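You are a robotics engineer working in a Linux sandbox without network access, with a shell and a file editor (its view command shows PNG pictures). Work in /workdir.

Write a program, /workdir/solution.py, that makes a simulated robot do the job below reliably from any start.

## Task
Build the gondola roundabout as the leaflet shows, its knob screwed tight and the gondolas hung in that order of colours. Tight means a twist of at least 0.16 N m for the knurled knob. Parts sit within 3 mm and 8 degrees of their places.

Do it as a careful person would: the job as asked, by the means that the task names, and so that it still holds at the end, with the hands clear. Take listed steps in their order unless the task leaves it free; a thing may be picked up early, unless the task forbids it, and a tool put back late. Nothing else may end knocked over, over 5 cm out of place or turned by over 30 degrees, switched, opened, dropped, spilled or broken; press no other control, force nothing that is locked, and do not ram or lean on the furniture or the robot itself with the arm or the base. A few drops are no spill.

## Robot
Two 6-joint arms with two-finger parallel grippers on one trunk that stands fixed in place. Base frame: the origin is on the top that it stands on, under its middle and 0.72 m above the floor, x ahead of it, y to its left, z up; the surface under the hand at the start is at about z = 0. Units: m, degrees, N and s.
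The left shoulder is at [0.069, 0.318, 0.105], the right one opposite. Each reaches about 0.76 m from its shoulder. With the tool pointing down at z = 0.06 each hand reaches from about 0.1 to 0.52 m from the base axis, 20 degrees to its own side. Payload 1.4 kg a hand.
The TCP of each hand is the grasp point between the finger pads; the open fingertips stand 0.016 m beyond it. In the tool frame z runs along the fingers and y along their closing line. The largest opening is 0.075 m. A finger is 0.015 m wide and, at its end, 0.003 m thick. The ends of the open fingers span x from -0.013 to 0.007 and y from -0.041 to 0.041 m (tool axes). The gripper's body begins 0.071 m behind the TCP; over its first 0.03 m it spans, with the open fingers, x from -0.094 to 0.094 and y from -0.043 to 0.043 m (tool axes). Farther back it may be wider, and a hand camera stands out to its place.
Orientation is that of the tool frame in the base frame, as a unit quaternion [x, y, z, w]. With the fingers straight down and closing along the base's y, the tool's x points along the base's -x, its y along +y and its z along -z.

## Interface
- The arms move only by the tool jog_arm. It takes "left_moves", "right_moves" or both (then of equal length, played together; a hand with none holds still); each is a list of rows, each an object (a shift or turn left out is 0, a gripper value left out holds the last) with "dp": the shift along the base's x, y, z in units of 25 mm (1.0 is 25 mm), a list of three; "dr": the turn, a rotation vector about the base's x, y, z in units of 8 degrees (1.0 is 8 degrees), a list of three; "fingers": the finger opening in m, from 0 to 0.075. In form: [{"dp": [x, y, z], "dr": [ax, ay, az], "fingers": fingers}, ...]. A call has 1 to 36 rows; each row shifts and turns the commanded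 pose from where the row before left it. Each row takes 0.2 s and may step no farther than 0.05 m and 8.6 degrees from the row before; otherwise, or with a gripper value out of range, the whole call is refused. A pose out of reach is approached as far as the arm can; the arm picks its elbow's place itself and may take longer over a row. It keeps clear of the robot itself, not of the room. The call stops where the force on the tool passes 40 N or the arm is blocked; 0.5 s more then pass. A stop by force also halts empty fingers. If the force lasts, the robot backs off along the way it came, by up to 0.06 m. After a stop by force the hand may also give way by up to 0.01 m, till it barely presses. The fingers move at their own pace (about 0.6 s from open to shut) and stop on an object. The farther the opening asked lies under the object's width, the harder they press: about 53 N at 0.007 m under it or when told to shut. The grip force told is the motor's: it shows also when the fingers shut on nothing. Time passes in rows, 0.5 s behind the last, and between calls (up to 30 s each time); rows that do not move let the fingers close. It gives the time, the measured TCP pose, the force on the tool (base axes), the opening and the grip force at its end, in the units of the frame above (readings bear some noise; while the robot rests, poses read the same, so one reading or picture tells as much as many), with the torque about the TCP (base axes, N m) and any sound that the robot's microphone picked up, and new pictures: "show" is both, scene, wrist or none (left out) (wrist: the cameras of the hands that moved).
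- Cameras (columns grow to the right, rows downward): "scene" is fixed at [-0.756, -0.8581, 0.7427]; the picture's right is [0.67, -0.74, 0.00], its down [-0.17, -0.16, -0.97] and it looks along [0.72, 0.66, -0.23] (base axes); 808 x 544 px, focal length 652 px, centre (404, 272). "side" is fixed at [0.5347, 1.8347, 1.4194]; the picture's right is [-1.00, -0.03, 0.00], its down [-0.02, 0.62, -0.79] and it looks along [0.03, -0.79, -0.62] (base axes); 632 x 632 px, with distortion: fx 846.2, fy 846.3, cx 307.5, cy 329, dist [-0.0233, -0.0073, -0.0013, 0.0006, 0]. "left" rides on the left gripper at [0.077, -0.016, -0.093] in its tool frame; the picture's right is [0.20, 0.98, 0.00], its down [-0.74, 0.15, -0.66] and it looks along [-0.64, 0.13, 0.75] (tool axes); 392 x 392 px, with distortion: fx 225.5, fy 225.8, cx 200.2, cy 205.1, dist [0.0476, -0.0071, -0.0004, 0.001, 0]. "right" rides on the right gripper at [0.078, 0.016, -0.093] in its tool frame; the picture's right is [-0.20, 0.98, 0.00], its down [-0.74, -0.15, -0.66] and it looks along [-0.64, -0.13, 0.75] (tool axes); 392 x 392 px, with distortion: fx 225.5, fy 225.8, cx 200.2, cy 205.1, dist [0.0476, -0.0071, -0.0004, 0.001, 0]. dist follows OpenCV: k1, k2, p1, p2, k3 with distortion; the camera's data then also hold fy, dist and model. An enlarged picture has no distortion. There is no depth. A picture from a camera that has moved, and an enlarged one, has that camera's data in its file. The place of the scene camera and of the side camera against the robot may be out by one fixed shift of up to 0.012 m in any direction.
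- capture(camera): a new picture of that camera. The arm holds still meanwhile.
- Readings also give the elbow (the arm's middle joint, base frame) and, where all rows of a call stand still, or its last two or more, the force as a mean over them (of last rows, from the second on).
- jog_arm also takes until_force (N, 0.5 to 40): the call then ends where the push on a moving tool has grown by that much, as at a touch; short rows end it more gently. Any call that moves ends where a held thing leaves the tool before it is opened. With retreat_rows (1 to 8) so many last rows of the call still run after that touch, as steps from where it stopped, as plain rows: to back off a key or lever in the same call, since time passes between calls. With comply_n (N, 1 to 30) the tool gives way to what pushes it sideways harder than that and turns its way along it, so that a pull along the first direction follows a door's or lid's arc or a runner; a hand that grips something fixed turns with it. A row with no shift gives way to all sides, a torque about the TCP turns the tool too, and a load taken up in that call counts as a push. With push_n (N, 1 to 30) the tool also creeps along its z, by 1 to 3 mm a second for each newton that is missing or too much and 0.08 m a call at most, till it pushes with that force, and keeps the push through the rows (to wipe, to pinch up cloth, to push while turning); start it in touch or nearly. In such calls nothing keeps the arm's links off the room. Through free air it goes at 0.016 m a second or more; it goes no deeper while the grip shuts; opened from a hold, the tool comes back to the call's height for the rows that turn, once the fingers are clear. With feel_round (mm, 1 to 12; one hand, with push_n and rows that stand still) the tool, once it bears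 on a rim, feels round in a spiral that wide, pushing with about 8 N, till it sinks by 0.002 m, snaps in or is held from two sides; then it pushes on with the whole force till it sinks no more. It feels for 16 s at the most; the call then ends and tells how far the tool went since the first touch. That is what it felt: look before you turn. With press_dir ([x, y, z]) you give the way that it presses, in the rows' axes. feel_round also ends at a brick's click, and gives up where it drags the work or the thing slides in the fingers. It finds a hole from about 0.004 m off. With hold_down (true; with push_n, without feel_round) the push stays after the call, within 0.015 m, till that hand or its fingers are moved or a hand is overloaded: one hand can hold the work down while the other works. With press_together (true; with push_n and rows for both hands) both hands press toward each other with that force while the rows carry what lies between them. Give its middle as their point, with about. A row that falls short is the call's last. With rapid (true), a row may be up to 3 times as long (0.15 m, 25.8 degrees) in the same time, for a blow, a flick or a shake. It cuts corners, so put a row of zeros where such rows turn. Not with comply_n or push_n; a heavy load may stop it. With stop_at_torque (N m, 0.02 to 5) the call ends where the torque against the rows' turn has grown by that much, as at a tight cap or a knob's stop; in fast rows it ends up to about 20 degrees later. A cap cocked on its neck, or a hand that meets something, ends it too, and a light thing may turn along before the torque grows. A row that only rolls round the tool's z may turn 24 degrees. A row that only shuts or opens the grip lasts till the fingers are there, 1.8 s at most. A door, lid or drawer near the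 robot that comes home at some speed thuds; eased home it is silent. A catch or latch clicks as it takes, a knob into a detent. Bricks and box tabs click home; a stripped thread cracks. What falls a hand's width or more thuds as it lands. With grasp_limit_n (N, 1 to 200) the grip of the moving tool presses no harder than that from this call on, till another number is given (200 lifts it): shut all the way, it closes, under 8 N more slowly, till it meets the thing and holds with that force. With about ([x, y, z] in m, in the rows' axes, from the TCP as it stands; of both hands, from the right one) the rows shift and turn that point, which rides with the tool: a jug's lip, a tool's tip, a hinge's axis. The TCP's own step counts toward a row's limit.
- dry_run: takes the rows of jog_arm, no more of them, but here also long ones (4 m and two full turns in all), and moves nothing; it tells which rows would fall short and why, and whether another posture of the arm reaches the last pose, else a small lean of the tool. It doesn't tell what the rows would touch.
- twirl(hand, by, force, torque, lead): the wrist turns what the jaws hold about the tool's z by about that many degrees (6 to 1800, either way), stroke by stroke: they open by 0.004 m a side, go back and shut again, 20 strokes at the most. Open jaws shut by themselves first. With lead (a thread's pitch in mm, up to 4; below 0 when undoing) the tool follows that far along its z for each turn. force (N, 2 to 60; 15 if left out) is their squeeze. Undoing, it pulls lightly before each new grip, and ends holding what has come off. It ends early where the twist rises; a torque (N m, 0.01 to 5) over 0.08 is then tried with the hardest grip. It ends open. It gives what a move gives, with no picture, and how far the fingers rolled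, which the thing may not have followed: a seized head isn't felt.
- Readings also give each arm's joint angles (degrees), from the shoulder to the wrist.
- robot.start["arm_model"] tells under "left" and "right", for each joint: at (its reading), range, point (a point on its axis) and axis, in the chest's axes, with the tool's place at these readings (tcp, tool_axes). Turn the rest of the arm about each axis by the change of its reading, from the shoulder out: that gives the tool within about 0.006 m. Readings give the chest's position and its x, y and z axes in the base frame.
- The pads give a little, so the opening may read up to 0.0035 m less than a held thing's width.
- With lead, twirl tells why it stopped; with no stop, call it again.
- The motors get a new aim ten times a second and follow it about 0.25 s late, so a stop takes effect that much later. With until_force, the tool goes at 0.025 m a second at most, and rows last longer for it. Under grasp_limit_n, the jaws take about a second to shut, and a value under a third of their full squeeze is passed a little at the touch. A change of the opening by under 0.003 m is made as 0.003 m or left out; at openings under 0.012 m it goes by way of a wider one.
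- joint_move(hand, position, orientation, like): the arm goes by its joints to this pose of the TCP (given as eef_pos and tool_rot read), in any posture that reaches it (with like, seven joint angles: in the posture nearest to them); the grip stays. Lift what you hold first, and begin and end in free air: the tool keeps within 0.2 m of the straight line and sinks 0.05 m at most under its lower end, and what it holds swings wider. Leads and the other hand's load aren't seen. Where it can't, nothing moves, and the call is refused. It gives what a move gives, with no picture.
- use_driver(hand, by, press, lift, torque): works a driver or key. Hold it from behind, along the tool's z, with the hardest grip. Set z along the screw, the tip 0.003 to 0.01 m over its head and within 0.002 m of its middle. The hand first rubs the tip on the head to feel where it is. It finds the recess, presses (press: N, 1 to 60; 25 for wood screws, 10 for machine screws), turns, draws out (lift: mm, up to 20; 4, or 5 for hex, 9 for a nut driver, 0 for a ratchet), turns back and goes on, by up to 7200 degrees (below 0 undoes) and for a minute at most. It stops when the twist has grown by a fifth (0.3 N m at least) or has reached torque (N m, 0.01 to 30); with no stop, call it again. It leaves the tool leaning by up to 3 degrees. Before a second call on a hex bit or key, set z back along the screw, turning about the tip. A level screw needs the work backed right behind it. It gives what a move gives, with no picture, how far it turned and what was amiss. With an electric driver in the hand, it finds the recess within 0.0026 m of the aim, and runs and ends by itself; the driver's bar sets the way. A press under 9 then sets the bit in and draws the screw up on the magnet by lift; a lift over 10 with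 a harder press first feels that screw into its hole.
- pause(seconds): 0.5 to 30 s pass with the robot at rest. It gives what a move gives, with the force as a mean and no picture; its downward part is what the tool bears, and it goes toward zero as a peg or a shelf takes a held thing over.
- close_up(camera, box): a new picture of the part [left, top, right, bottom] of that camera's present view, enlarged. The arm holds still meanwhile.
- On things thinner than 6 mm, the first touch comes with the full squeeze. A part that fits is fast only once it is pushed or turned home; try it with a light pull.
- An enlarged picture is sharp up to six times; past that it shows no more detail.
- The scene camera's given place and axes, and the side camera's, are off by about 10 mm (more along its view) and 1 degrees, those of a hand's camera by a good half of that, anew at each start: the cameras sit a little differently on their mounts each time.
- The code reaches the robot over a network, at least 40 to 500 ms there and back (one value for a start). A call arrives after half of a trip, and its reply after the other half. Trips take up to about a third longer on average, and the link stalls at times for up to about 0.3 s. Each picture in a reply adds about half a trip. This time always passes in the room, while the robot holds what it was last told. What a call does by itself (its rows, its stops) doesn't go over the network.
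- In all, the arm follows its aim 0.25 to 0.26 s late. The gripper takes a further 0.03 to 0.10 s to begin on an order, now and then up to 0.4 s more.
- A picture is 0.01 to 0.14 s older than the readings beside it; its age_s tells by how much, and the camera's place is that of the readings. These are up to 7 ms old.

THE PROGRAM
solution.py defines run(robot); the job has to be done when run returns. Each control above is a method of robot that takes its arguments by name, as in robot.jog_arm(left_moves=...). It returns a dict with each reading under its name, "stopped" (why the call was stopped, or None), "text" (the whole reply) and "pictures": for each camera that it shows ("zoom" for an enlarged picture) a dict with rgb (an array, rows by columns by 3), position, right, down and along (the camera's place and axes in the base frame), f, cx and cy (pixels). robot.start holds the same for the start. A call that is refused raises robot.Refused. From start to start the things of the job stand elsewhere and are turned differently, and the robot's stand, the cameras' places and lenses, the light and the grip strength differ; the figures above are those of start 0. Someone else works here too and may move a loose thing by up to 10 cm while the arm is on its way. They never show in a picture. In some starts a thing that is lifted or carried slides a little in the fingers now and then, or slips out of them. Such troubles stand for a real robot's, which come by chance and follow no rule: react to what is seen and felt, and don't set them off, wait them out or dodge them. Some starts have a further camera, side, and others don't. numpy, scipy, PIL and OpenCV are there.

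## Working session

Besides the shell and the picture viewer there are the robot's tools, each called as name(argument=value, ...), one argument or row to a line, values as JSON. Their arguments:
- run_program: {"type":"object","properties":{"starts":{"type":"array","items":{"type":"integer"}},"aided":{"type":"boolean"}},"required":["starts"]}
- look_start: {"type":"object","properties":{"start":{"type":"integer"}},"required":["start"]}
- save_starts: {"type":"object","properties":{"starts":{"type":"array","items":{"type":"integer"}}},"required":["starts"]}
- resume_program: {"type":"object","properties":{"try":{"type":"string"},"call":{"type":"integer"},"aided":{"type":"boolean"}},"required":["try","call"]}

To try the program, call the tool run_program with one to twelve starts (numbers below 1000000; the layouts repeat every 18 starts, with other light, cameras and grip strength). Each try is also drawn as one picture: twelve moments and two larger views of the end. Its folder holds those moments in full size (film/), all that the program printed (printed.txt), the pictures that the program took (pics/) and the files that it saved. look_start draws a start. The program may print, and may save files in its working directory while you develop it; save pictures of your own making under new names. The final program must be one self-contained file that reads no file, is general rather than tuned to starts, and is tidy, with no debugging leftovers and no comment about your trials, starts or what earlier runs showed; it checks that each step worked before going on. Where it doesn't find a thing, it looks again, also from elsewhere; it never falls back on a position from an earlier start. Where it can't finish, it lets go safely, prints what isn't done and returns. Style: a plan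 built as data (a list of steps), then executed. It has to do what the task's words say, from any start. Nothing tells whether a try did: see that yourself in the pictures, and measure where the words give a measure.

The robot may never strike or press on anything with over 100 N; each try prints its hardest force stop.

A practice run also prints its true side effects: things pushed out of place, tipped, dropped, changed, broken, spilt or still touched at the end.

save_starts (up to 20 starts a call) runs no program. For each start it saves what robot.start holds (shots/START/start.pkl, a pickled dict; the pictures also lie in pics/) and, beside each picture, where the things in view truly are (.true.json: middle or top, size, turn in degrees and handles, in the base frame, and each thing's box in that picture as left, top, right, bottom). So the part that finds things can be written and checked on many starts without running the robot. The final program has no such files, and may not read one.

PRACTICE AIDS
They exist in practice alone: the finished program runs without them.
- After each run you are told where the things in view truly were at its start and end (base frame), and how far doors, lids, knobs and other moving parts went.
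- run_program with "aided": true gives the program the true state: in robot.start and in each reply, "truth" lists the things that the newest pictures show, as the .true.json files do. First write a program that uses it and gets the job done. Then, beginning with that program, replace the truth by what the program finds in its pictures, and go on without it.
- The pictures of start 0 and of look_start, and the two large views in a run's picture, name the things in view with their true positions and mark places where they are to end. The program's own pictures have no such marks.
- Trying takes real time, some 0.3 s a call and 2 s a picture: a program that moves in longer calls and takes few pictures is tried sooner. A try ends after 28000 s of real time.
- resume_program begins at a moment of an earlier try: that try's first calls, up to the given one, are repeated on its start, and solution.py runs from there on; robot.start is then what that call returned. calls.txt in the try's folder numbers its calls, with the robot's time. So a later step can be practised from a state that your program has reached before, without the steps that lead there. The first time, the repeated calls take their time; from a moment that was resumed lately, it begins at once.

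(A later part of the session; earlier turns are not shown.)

View /tmp/endviews0.png

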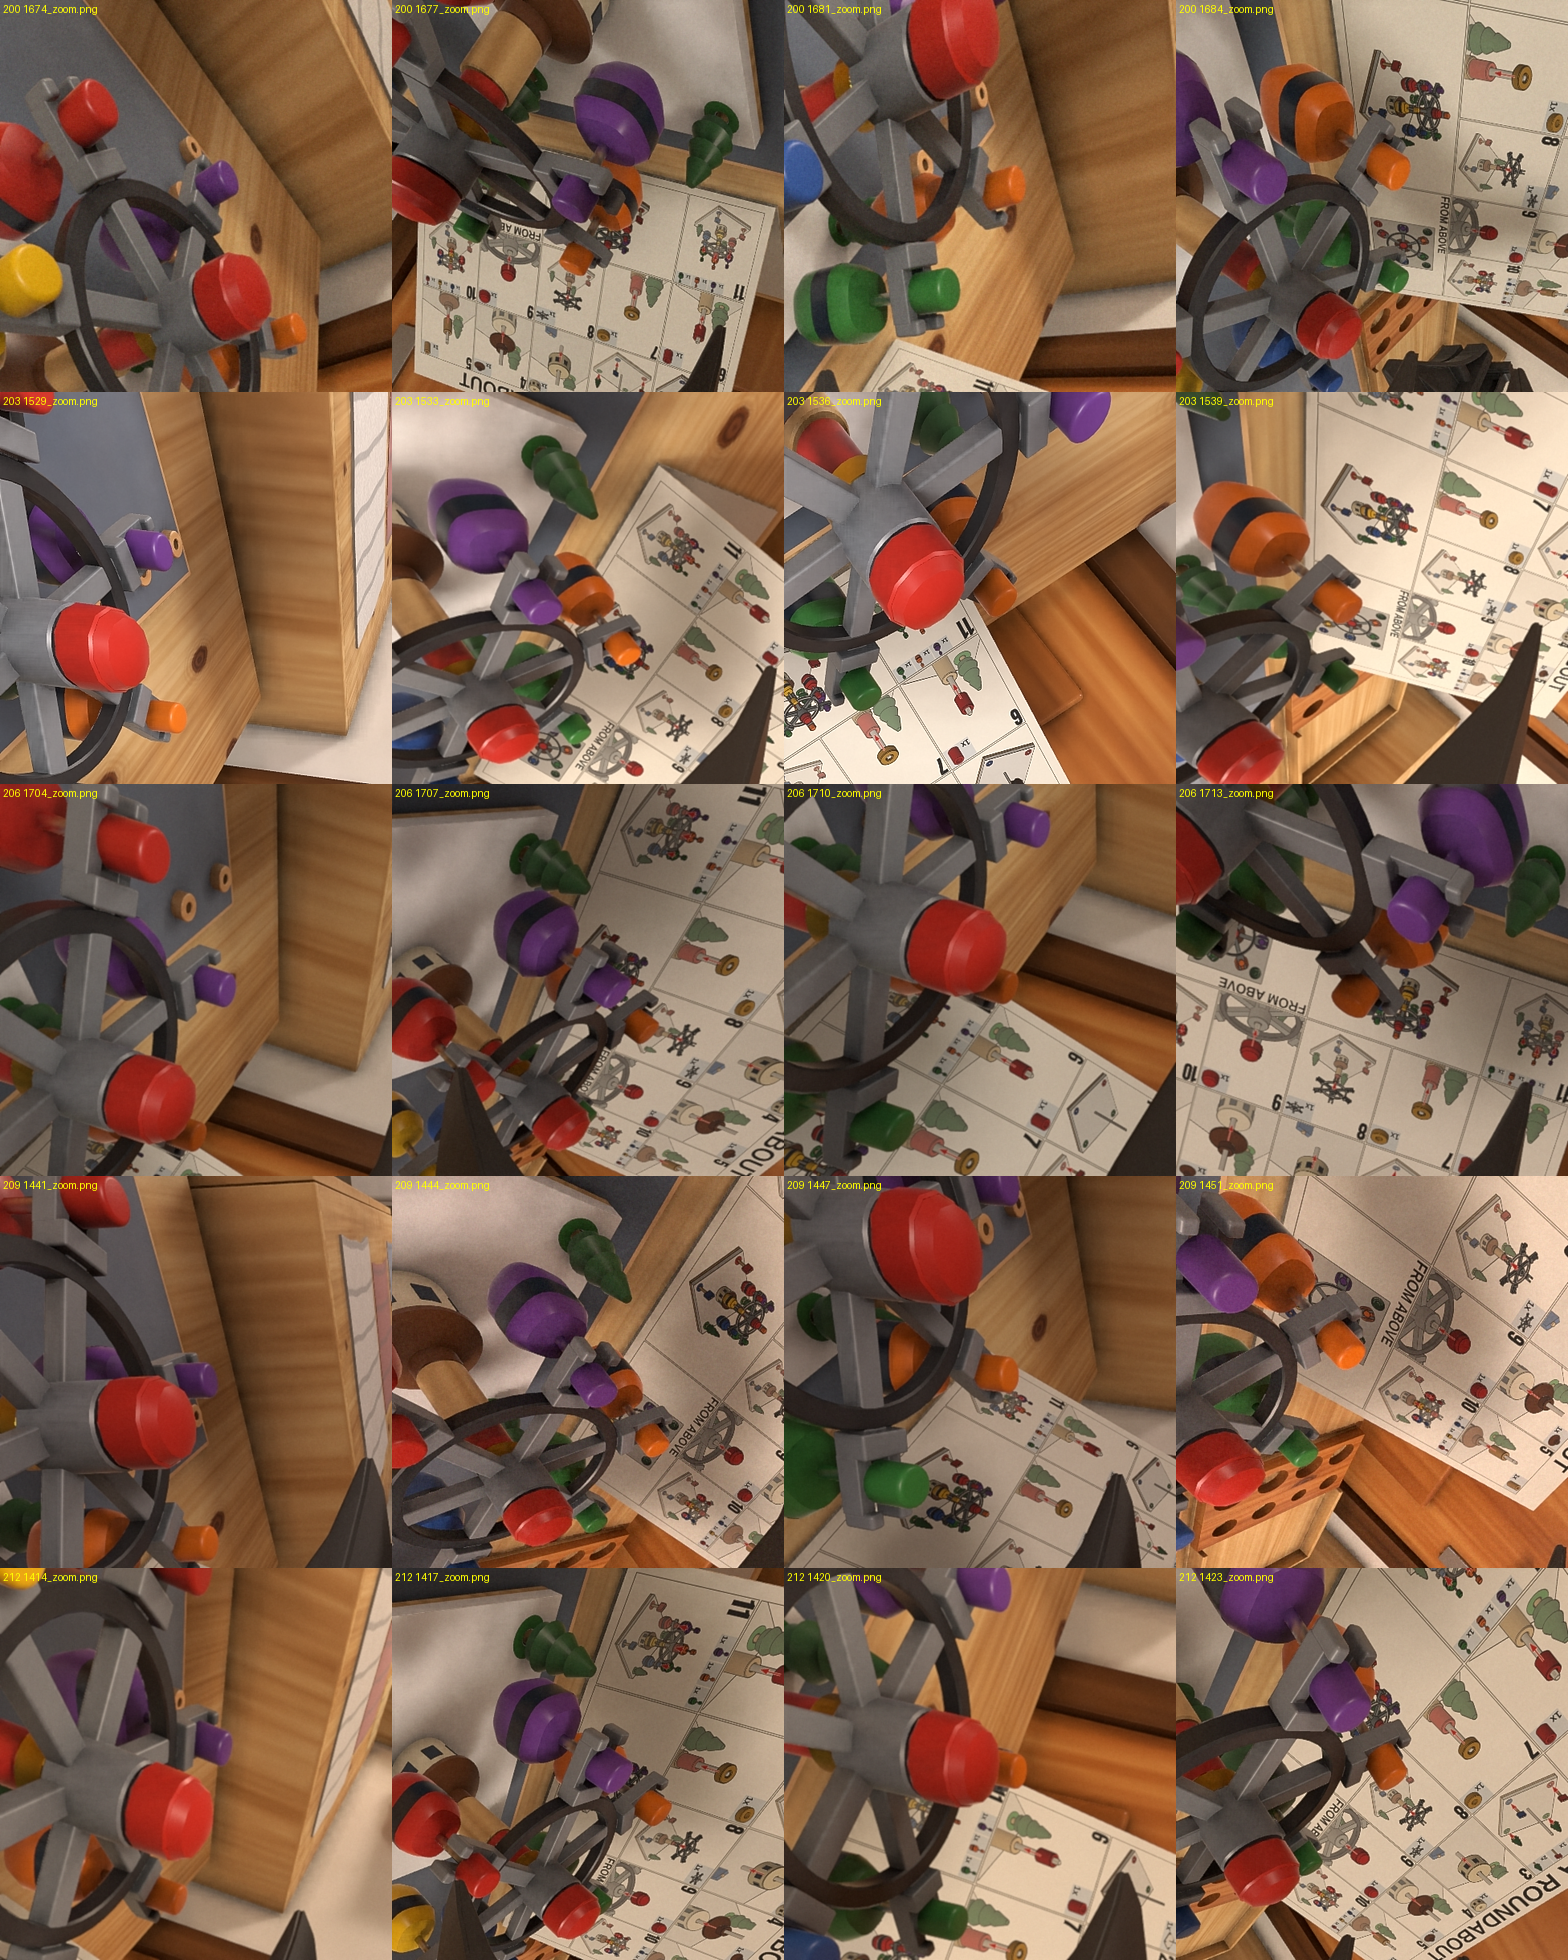

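View /tmp/endviews1.png

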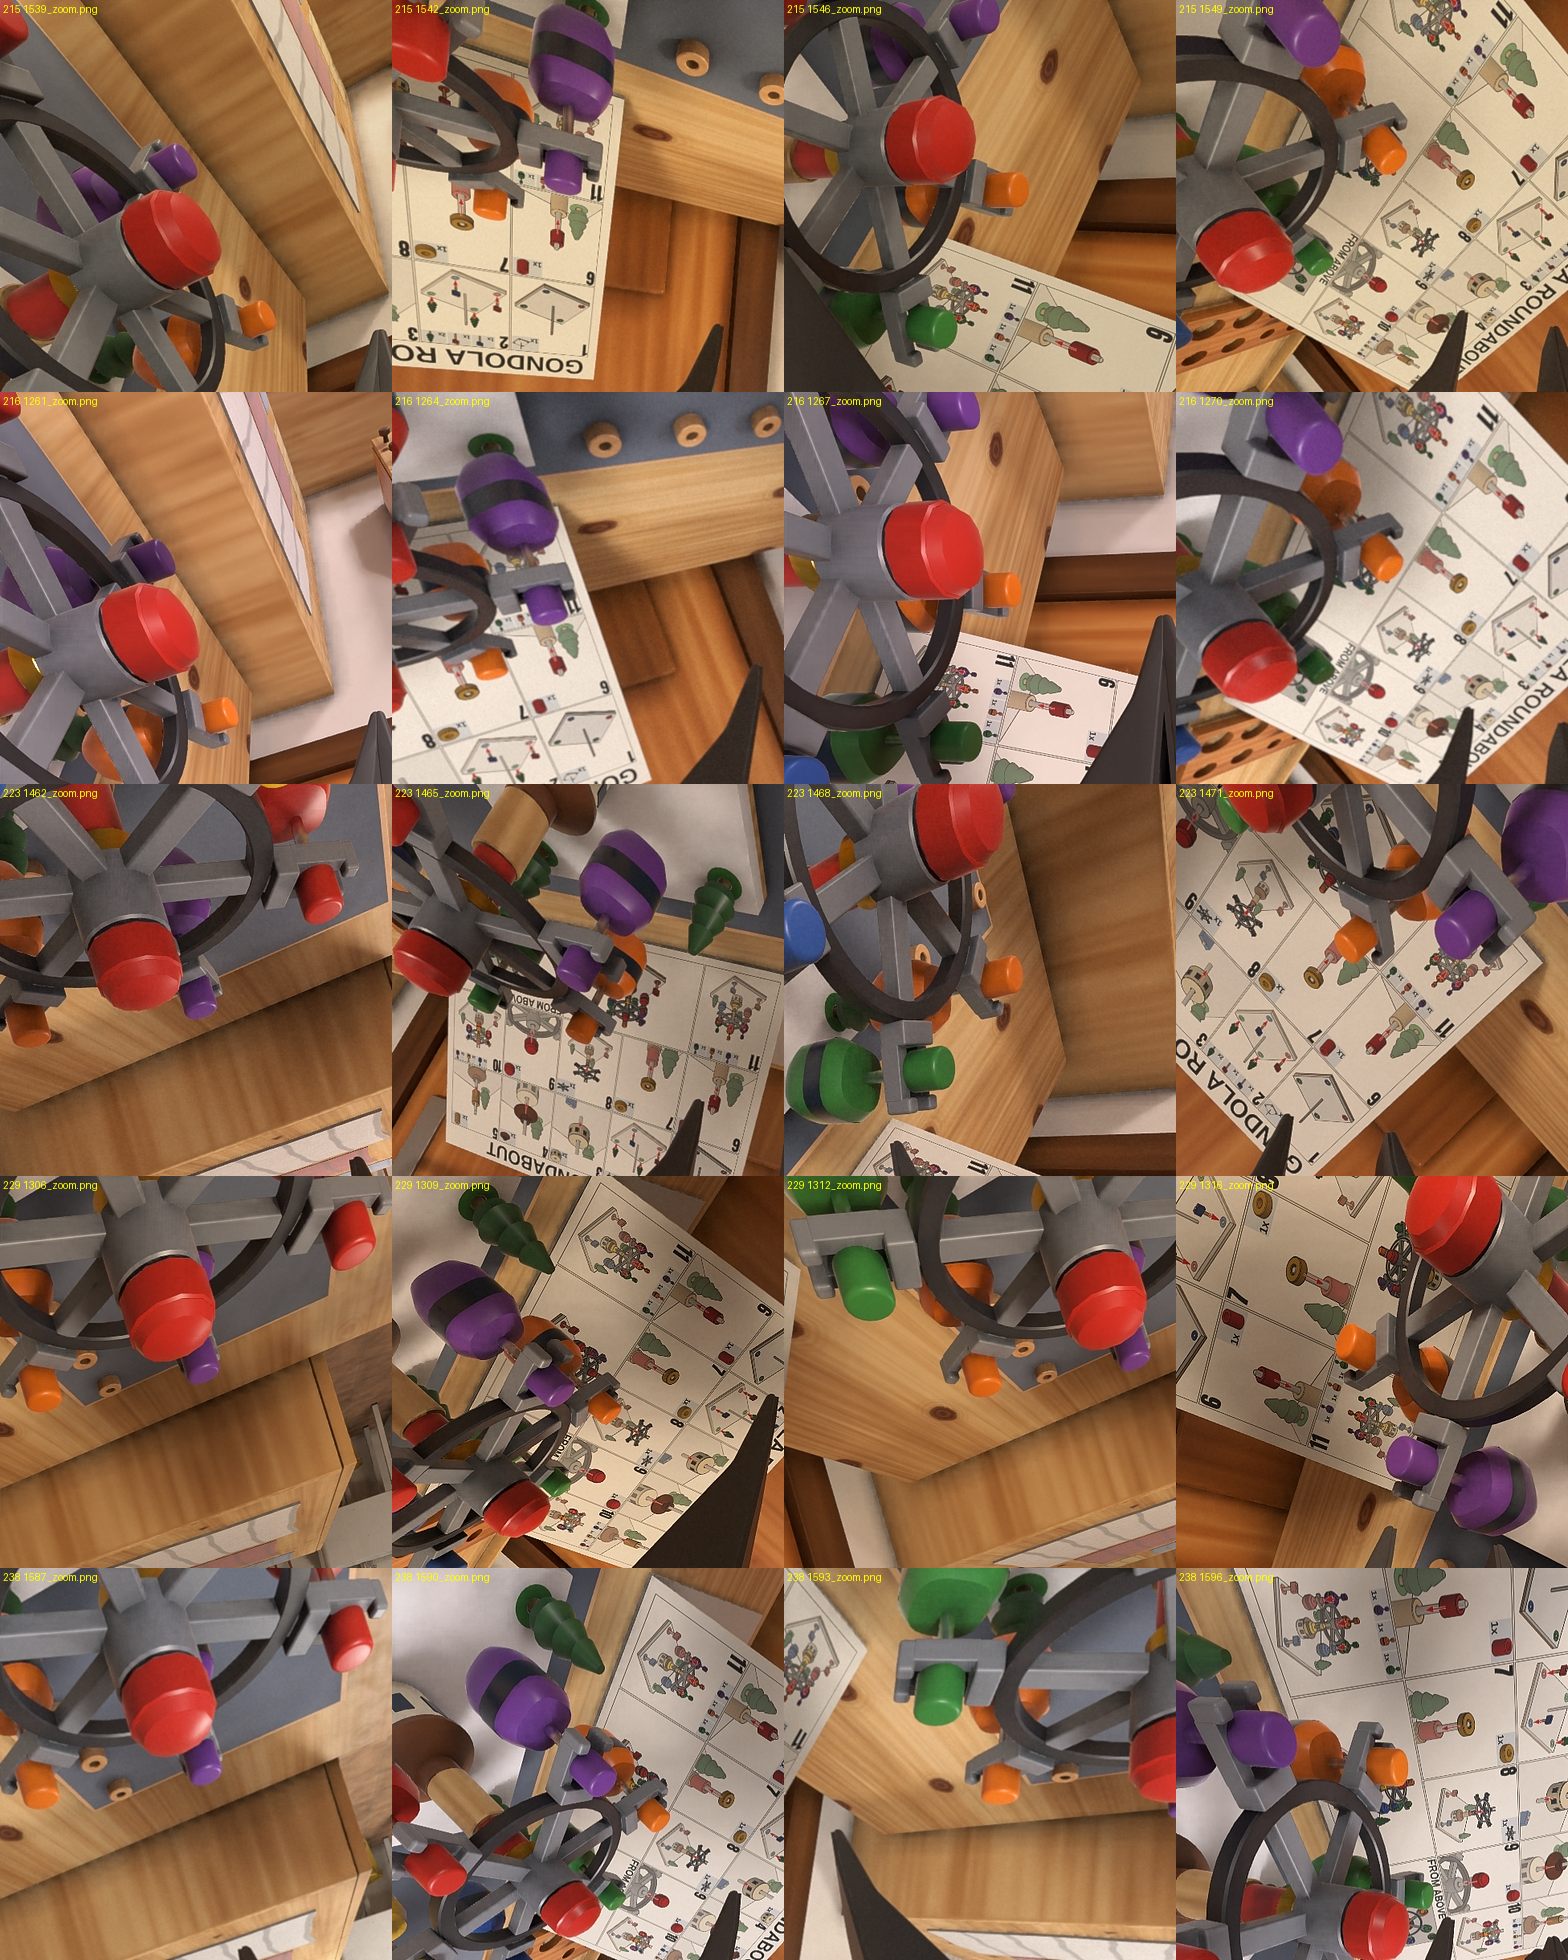

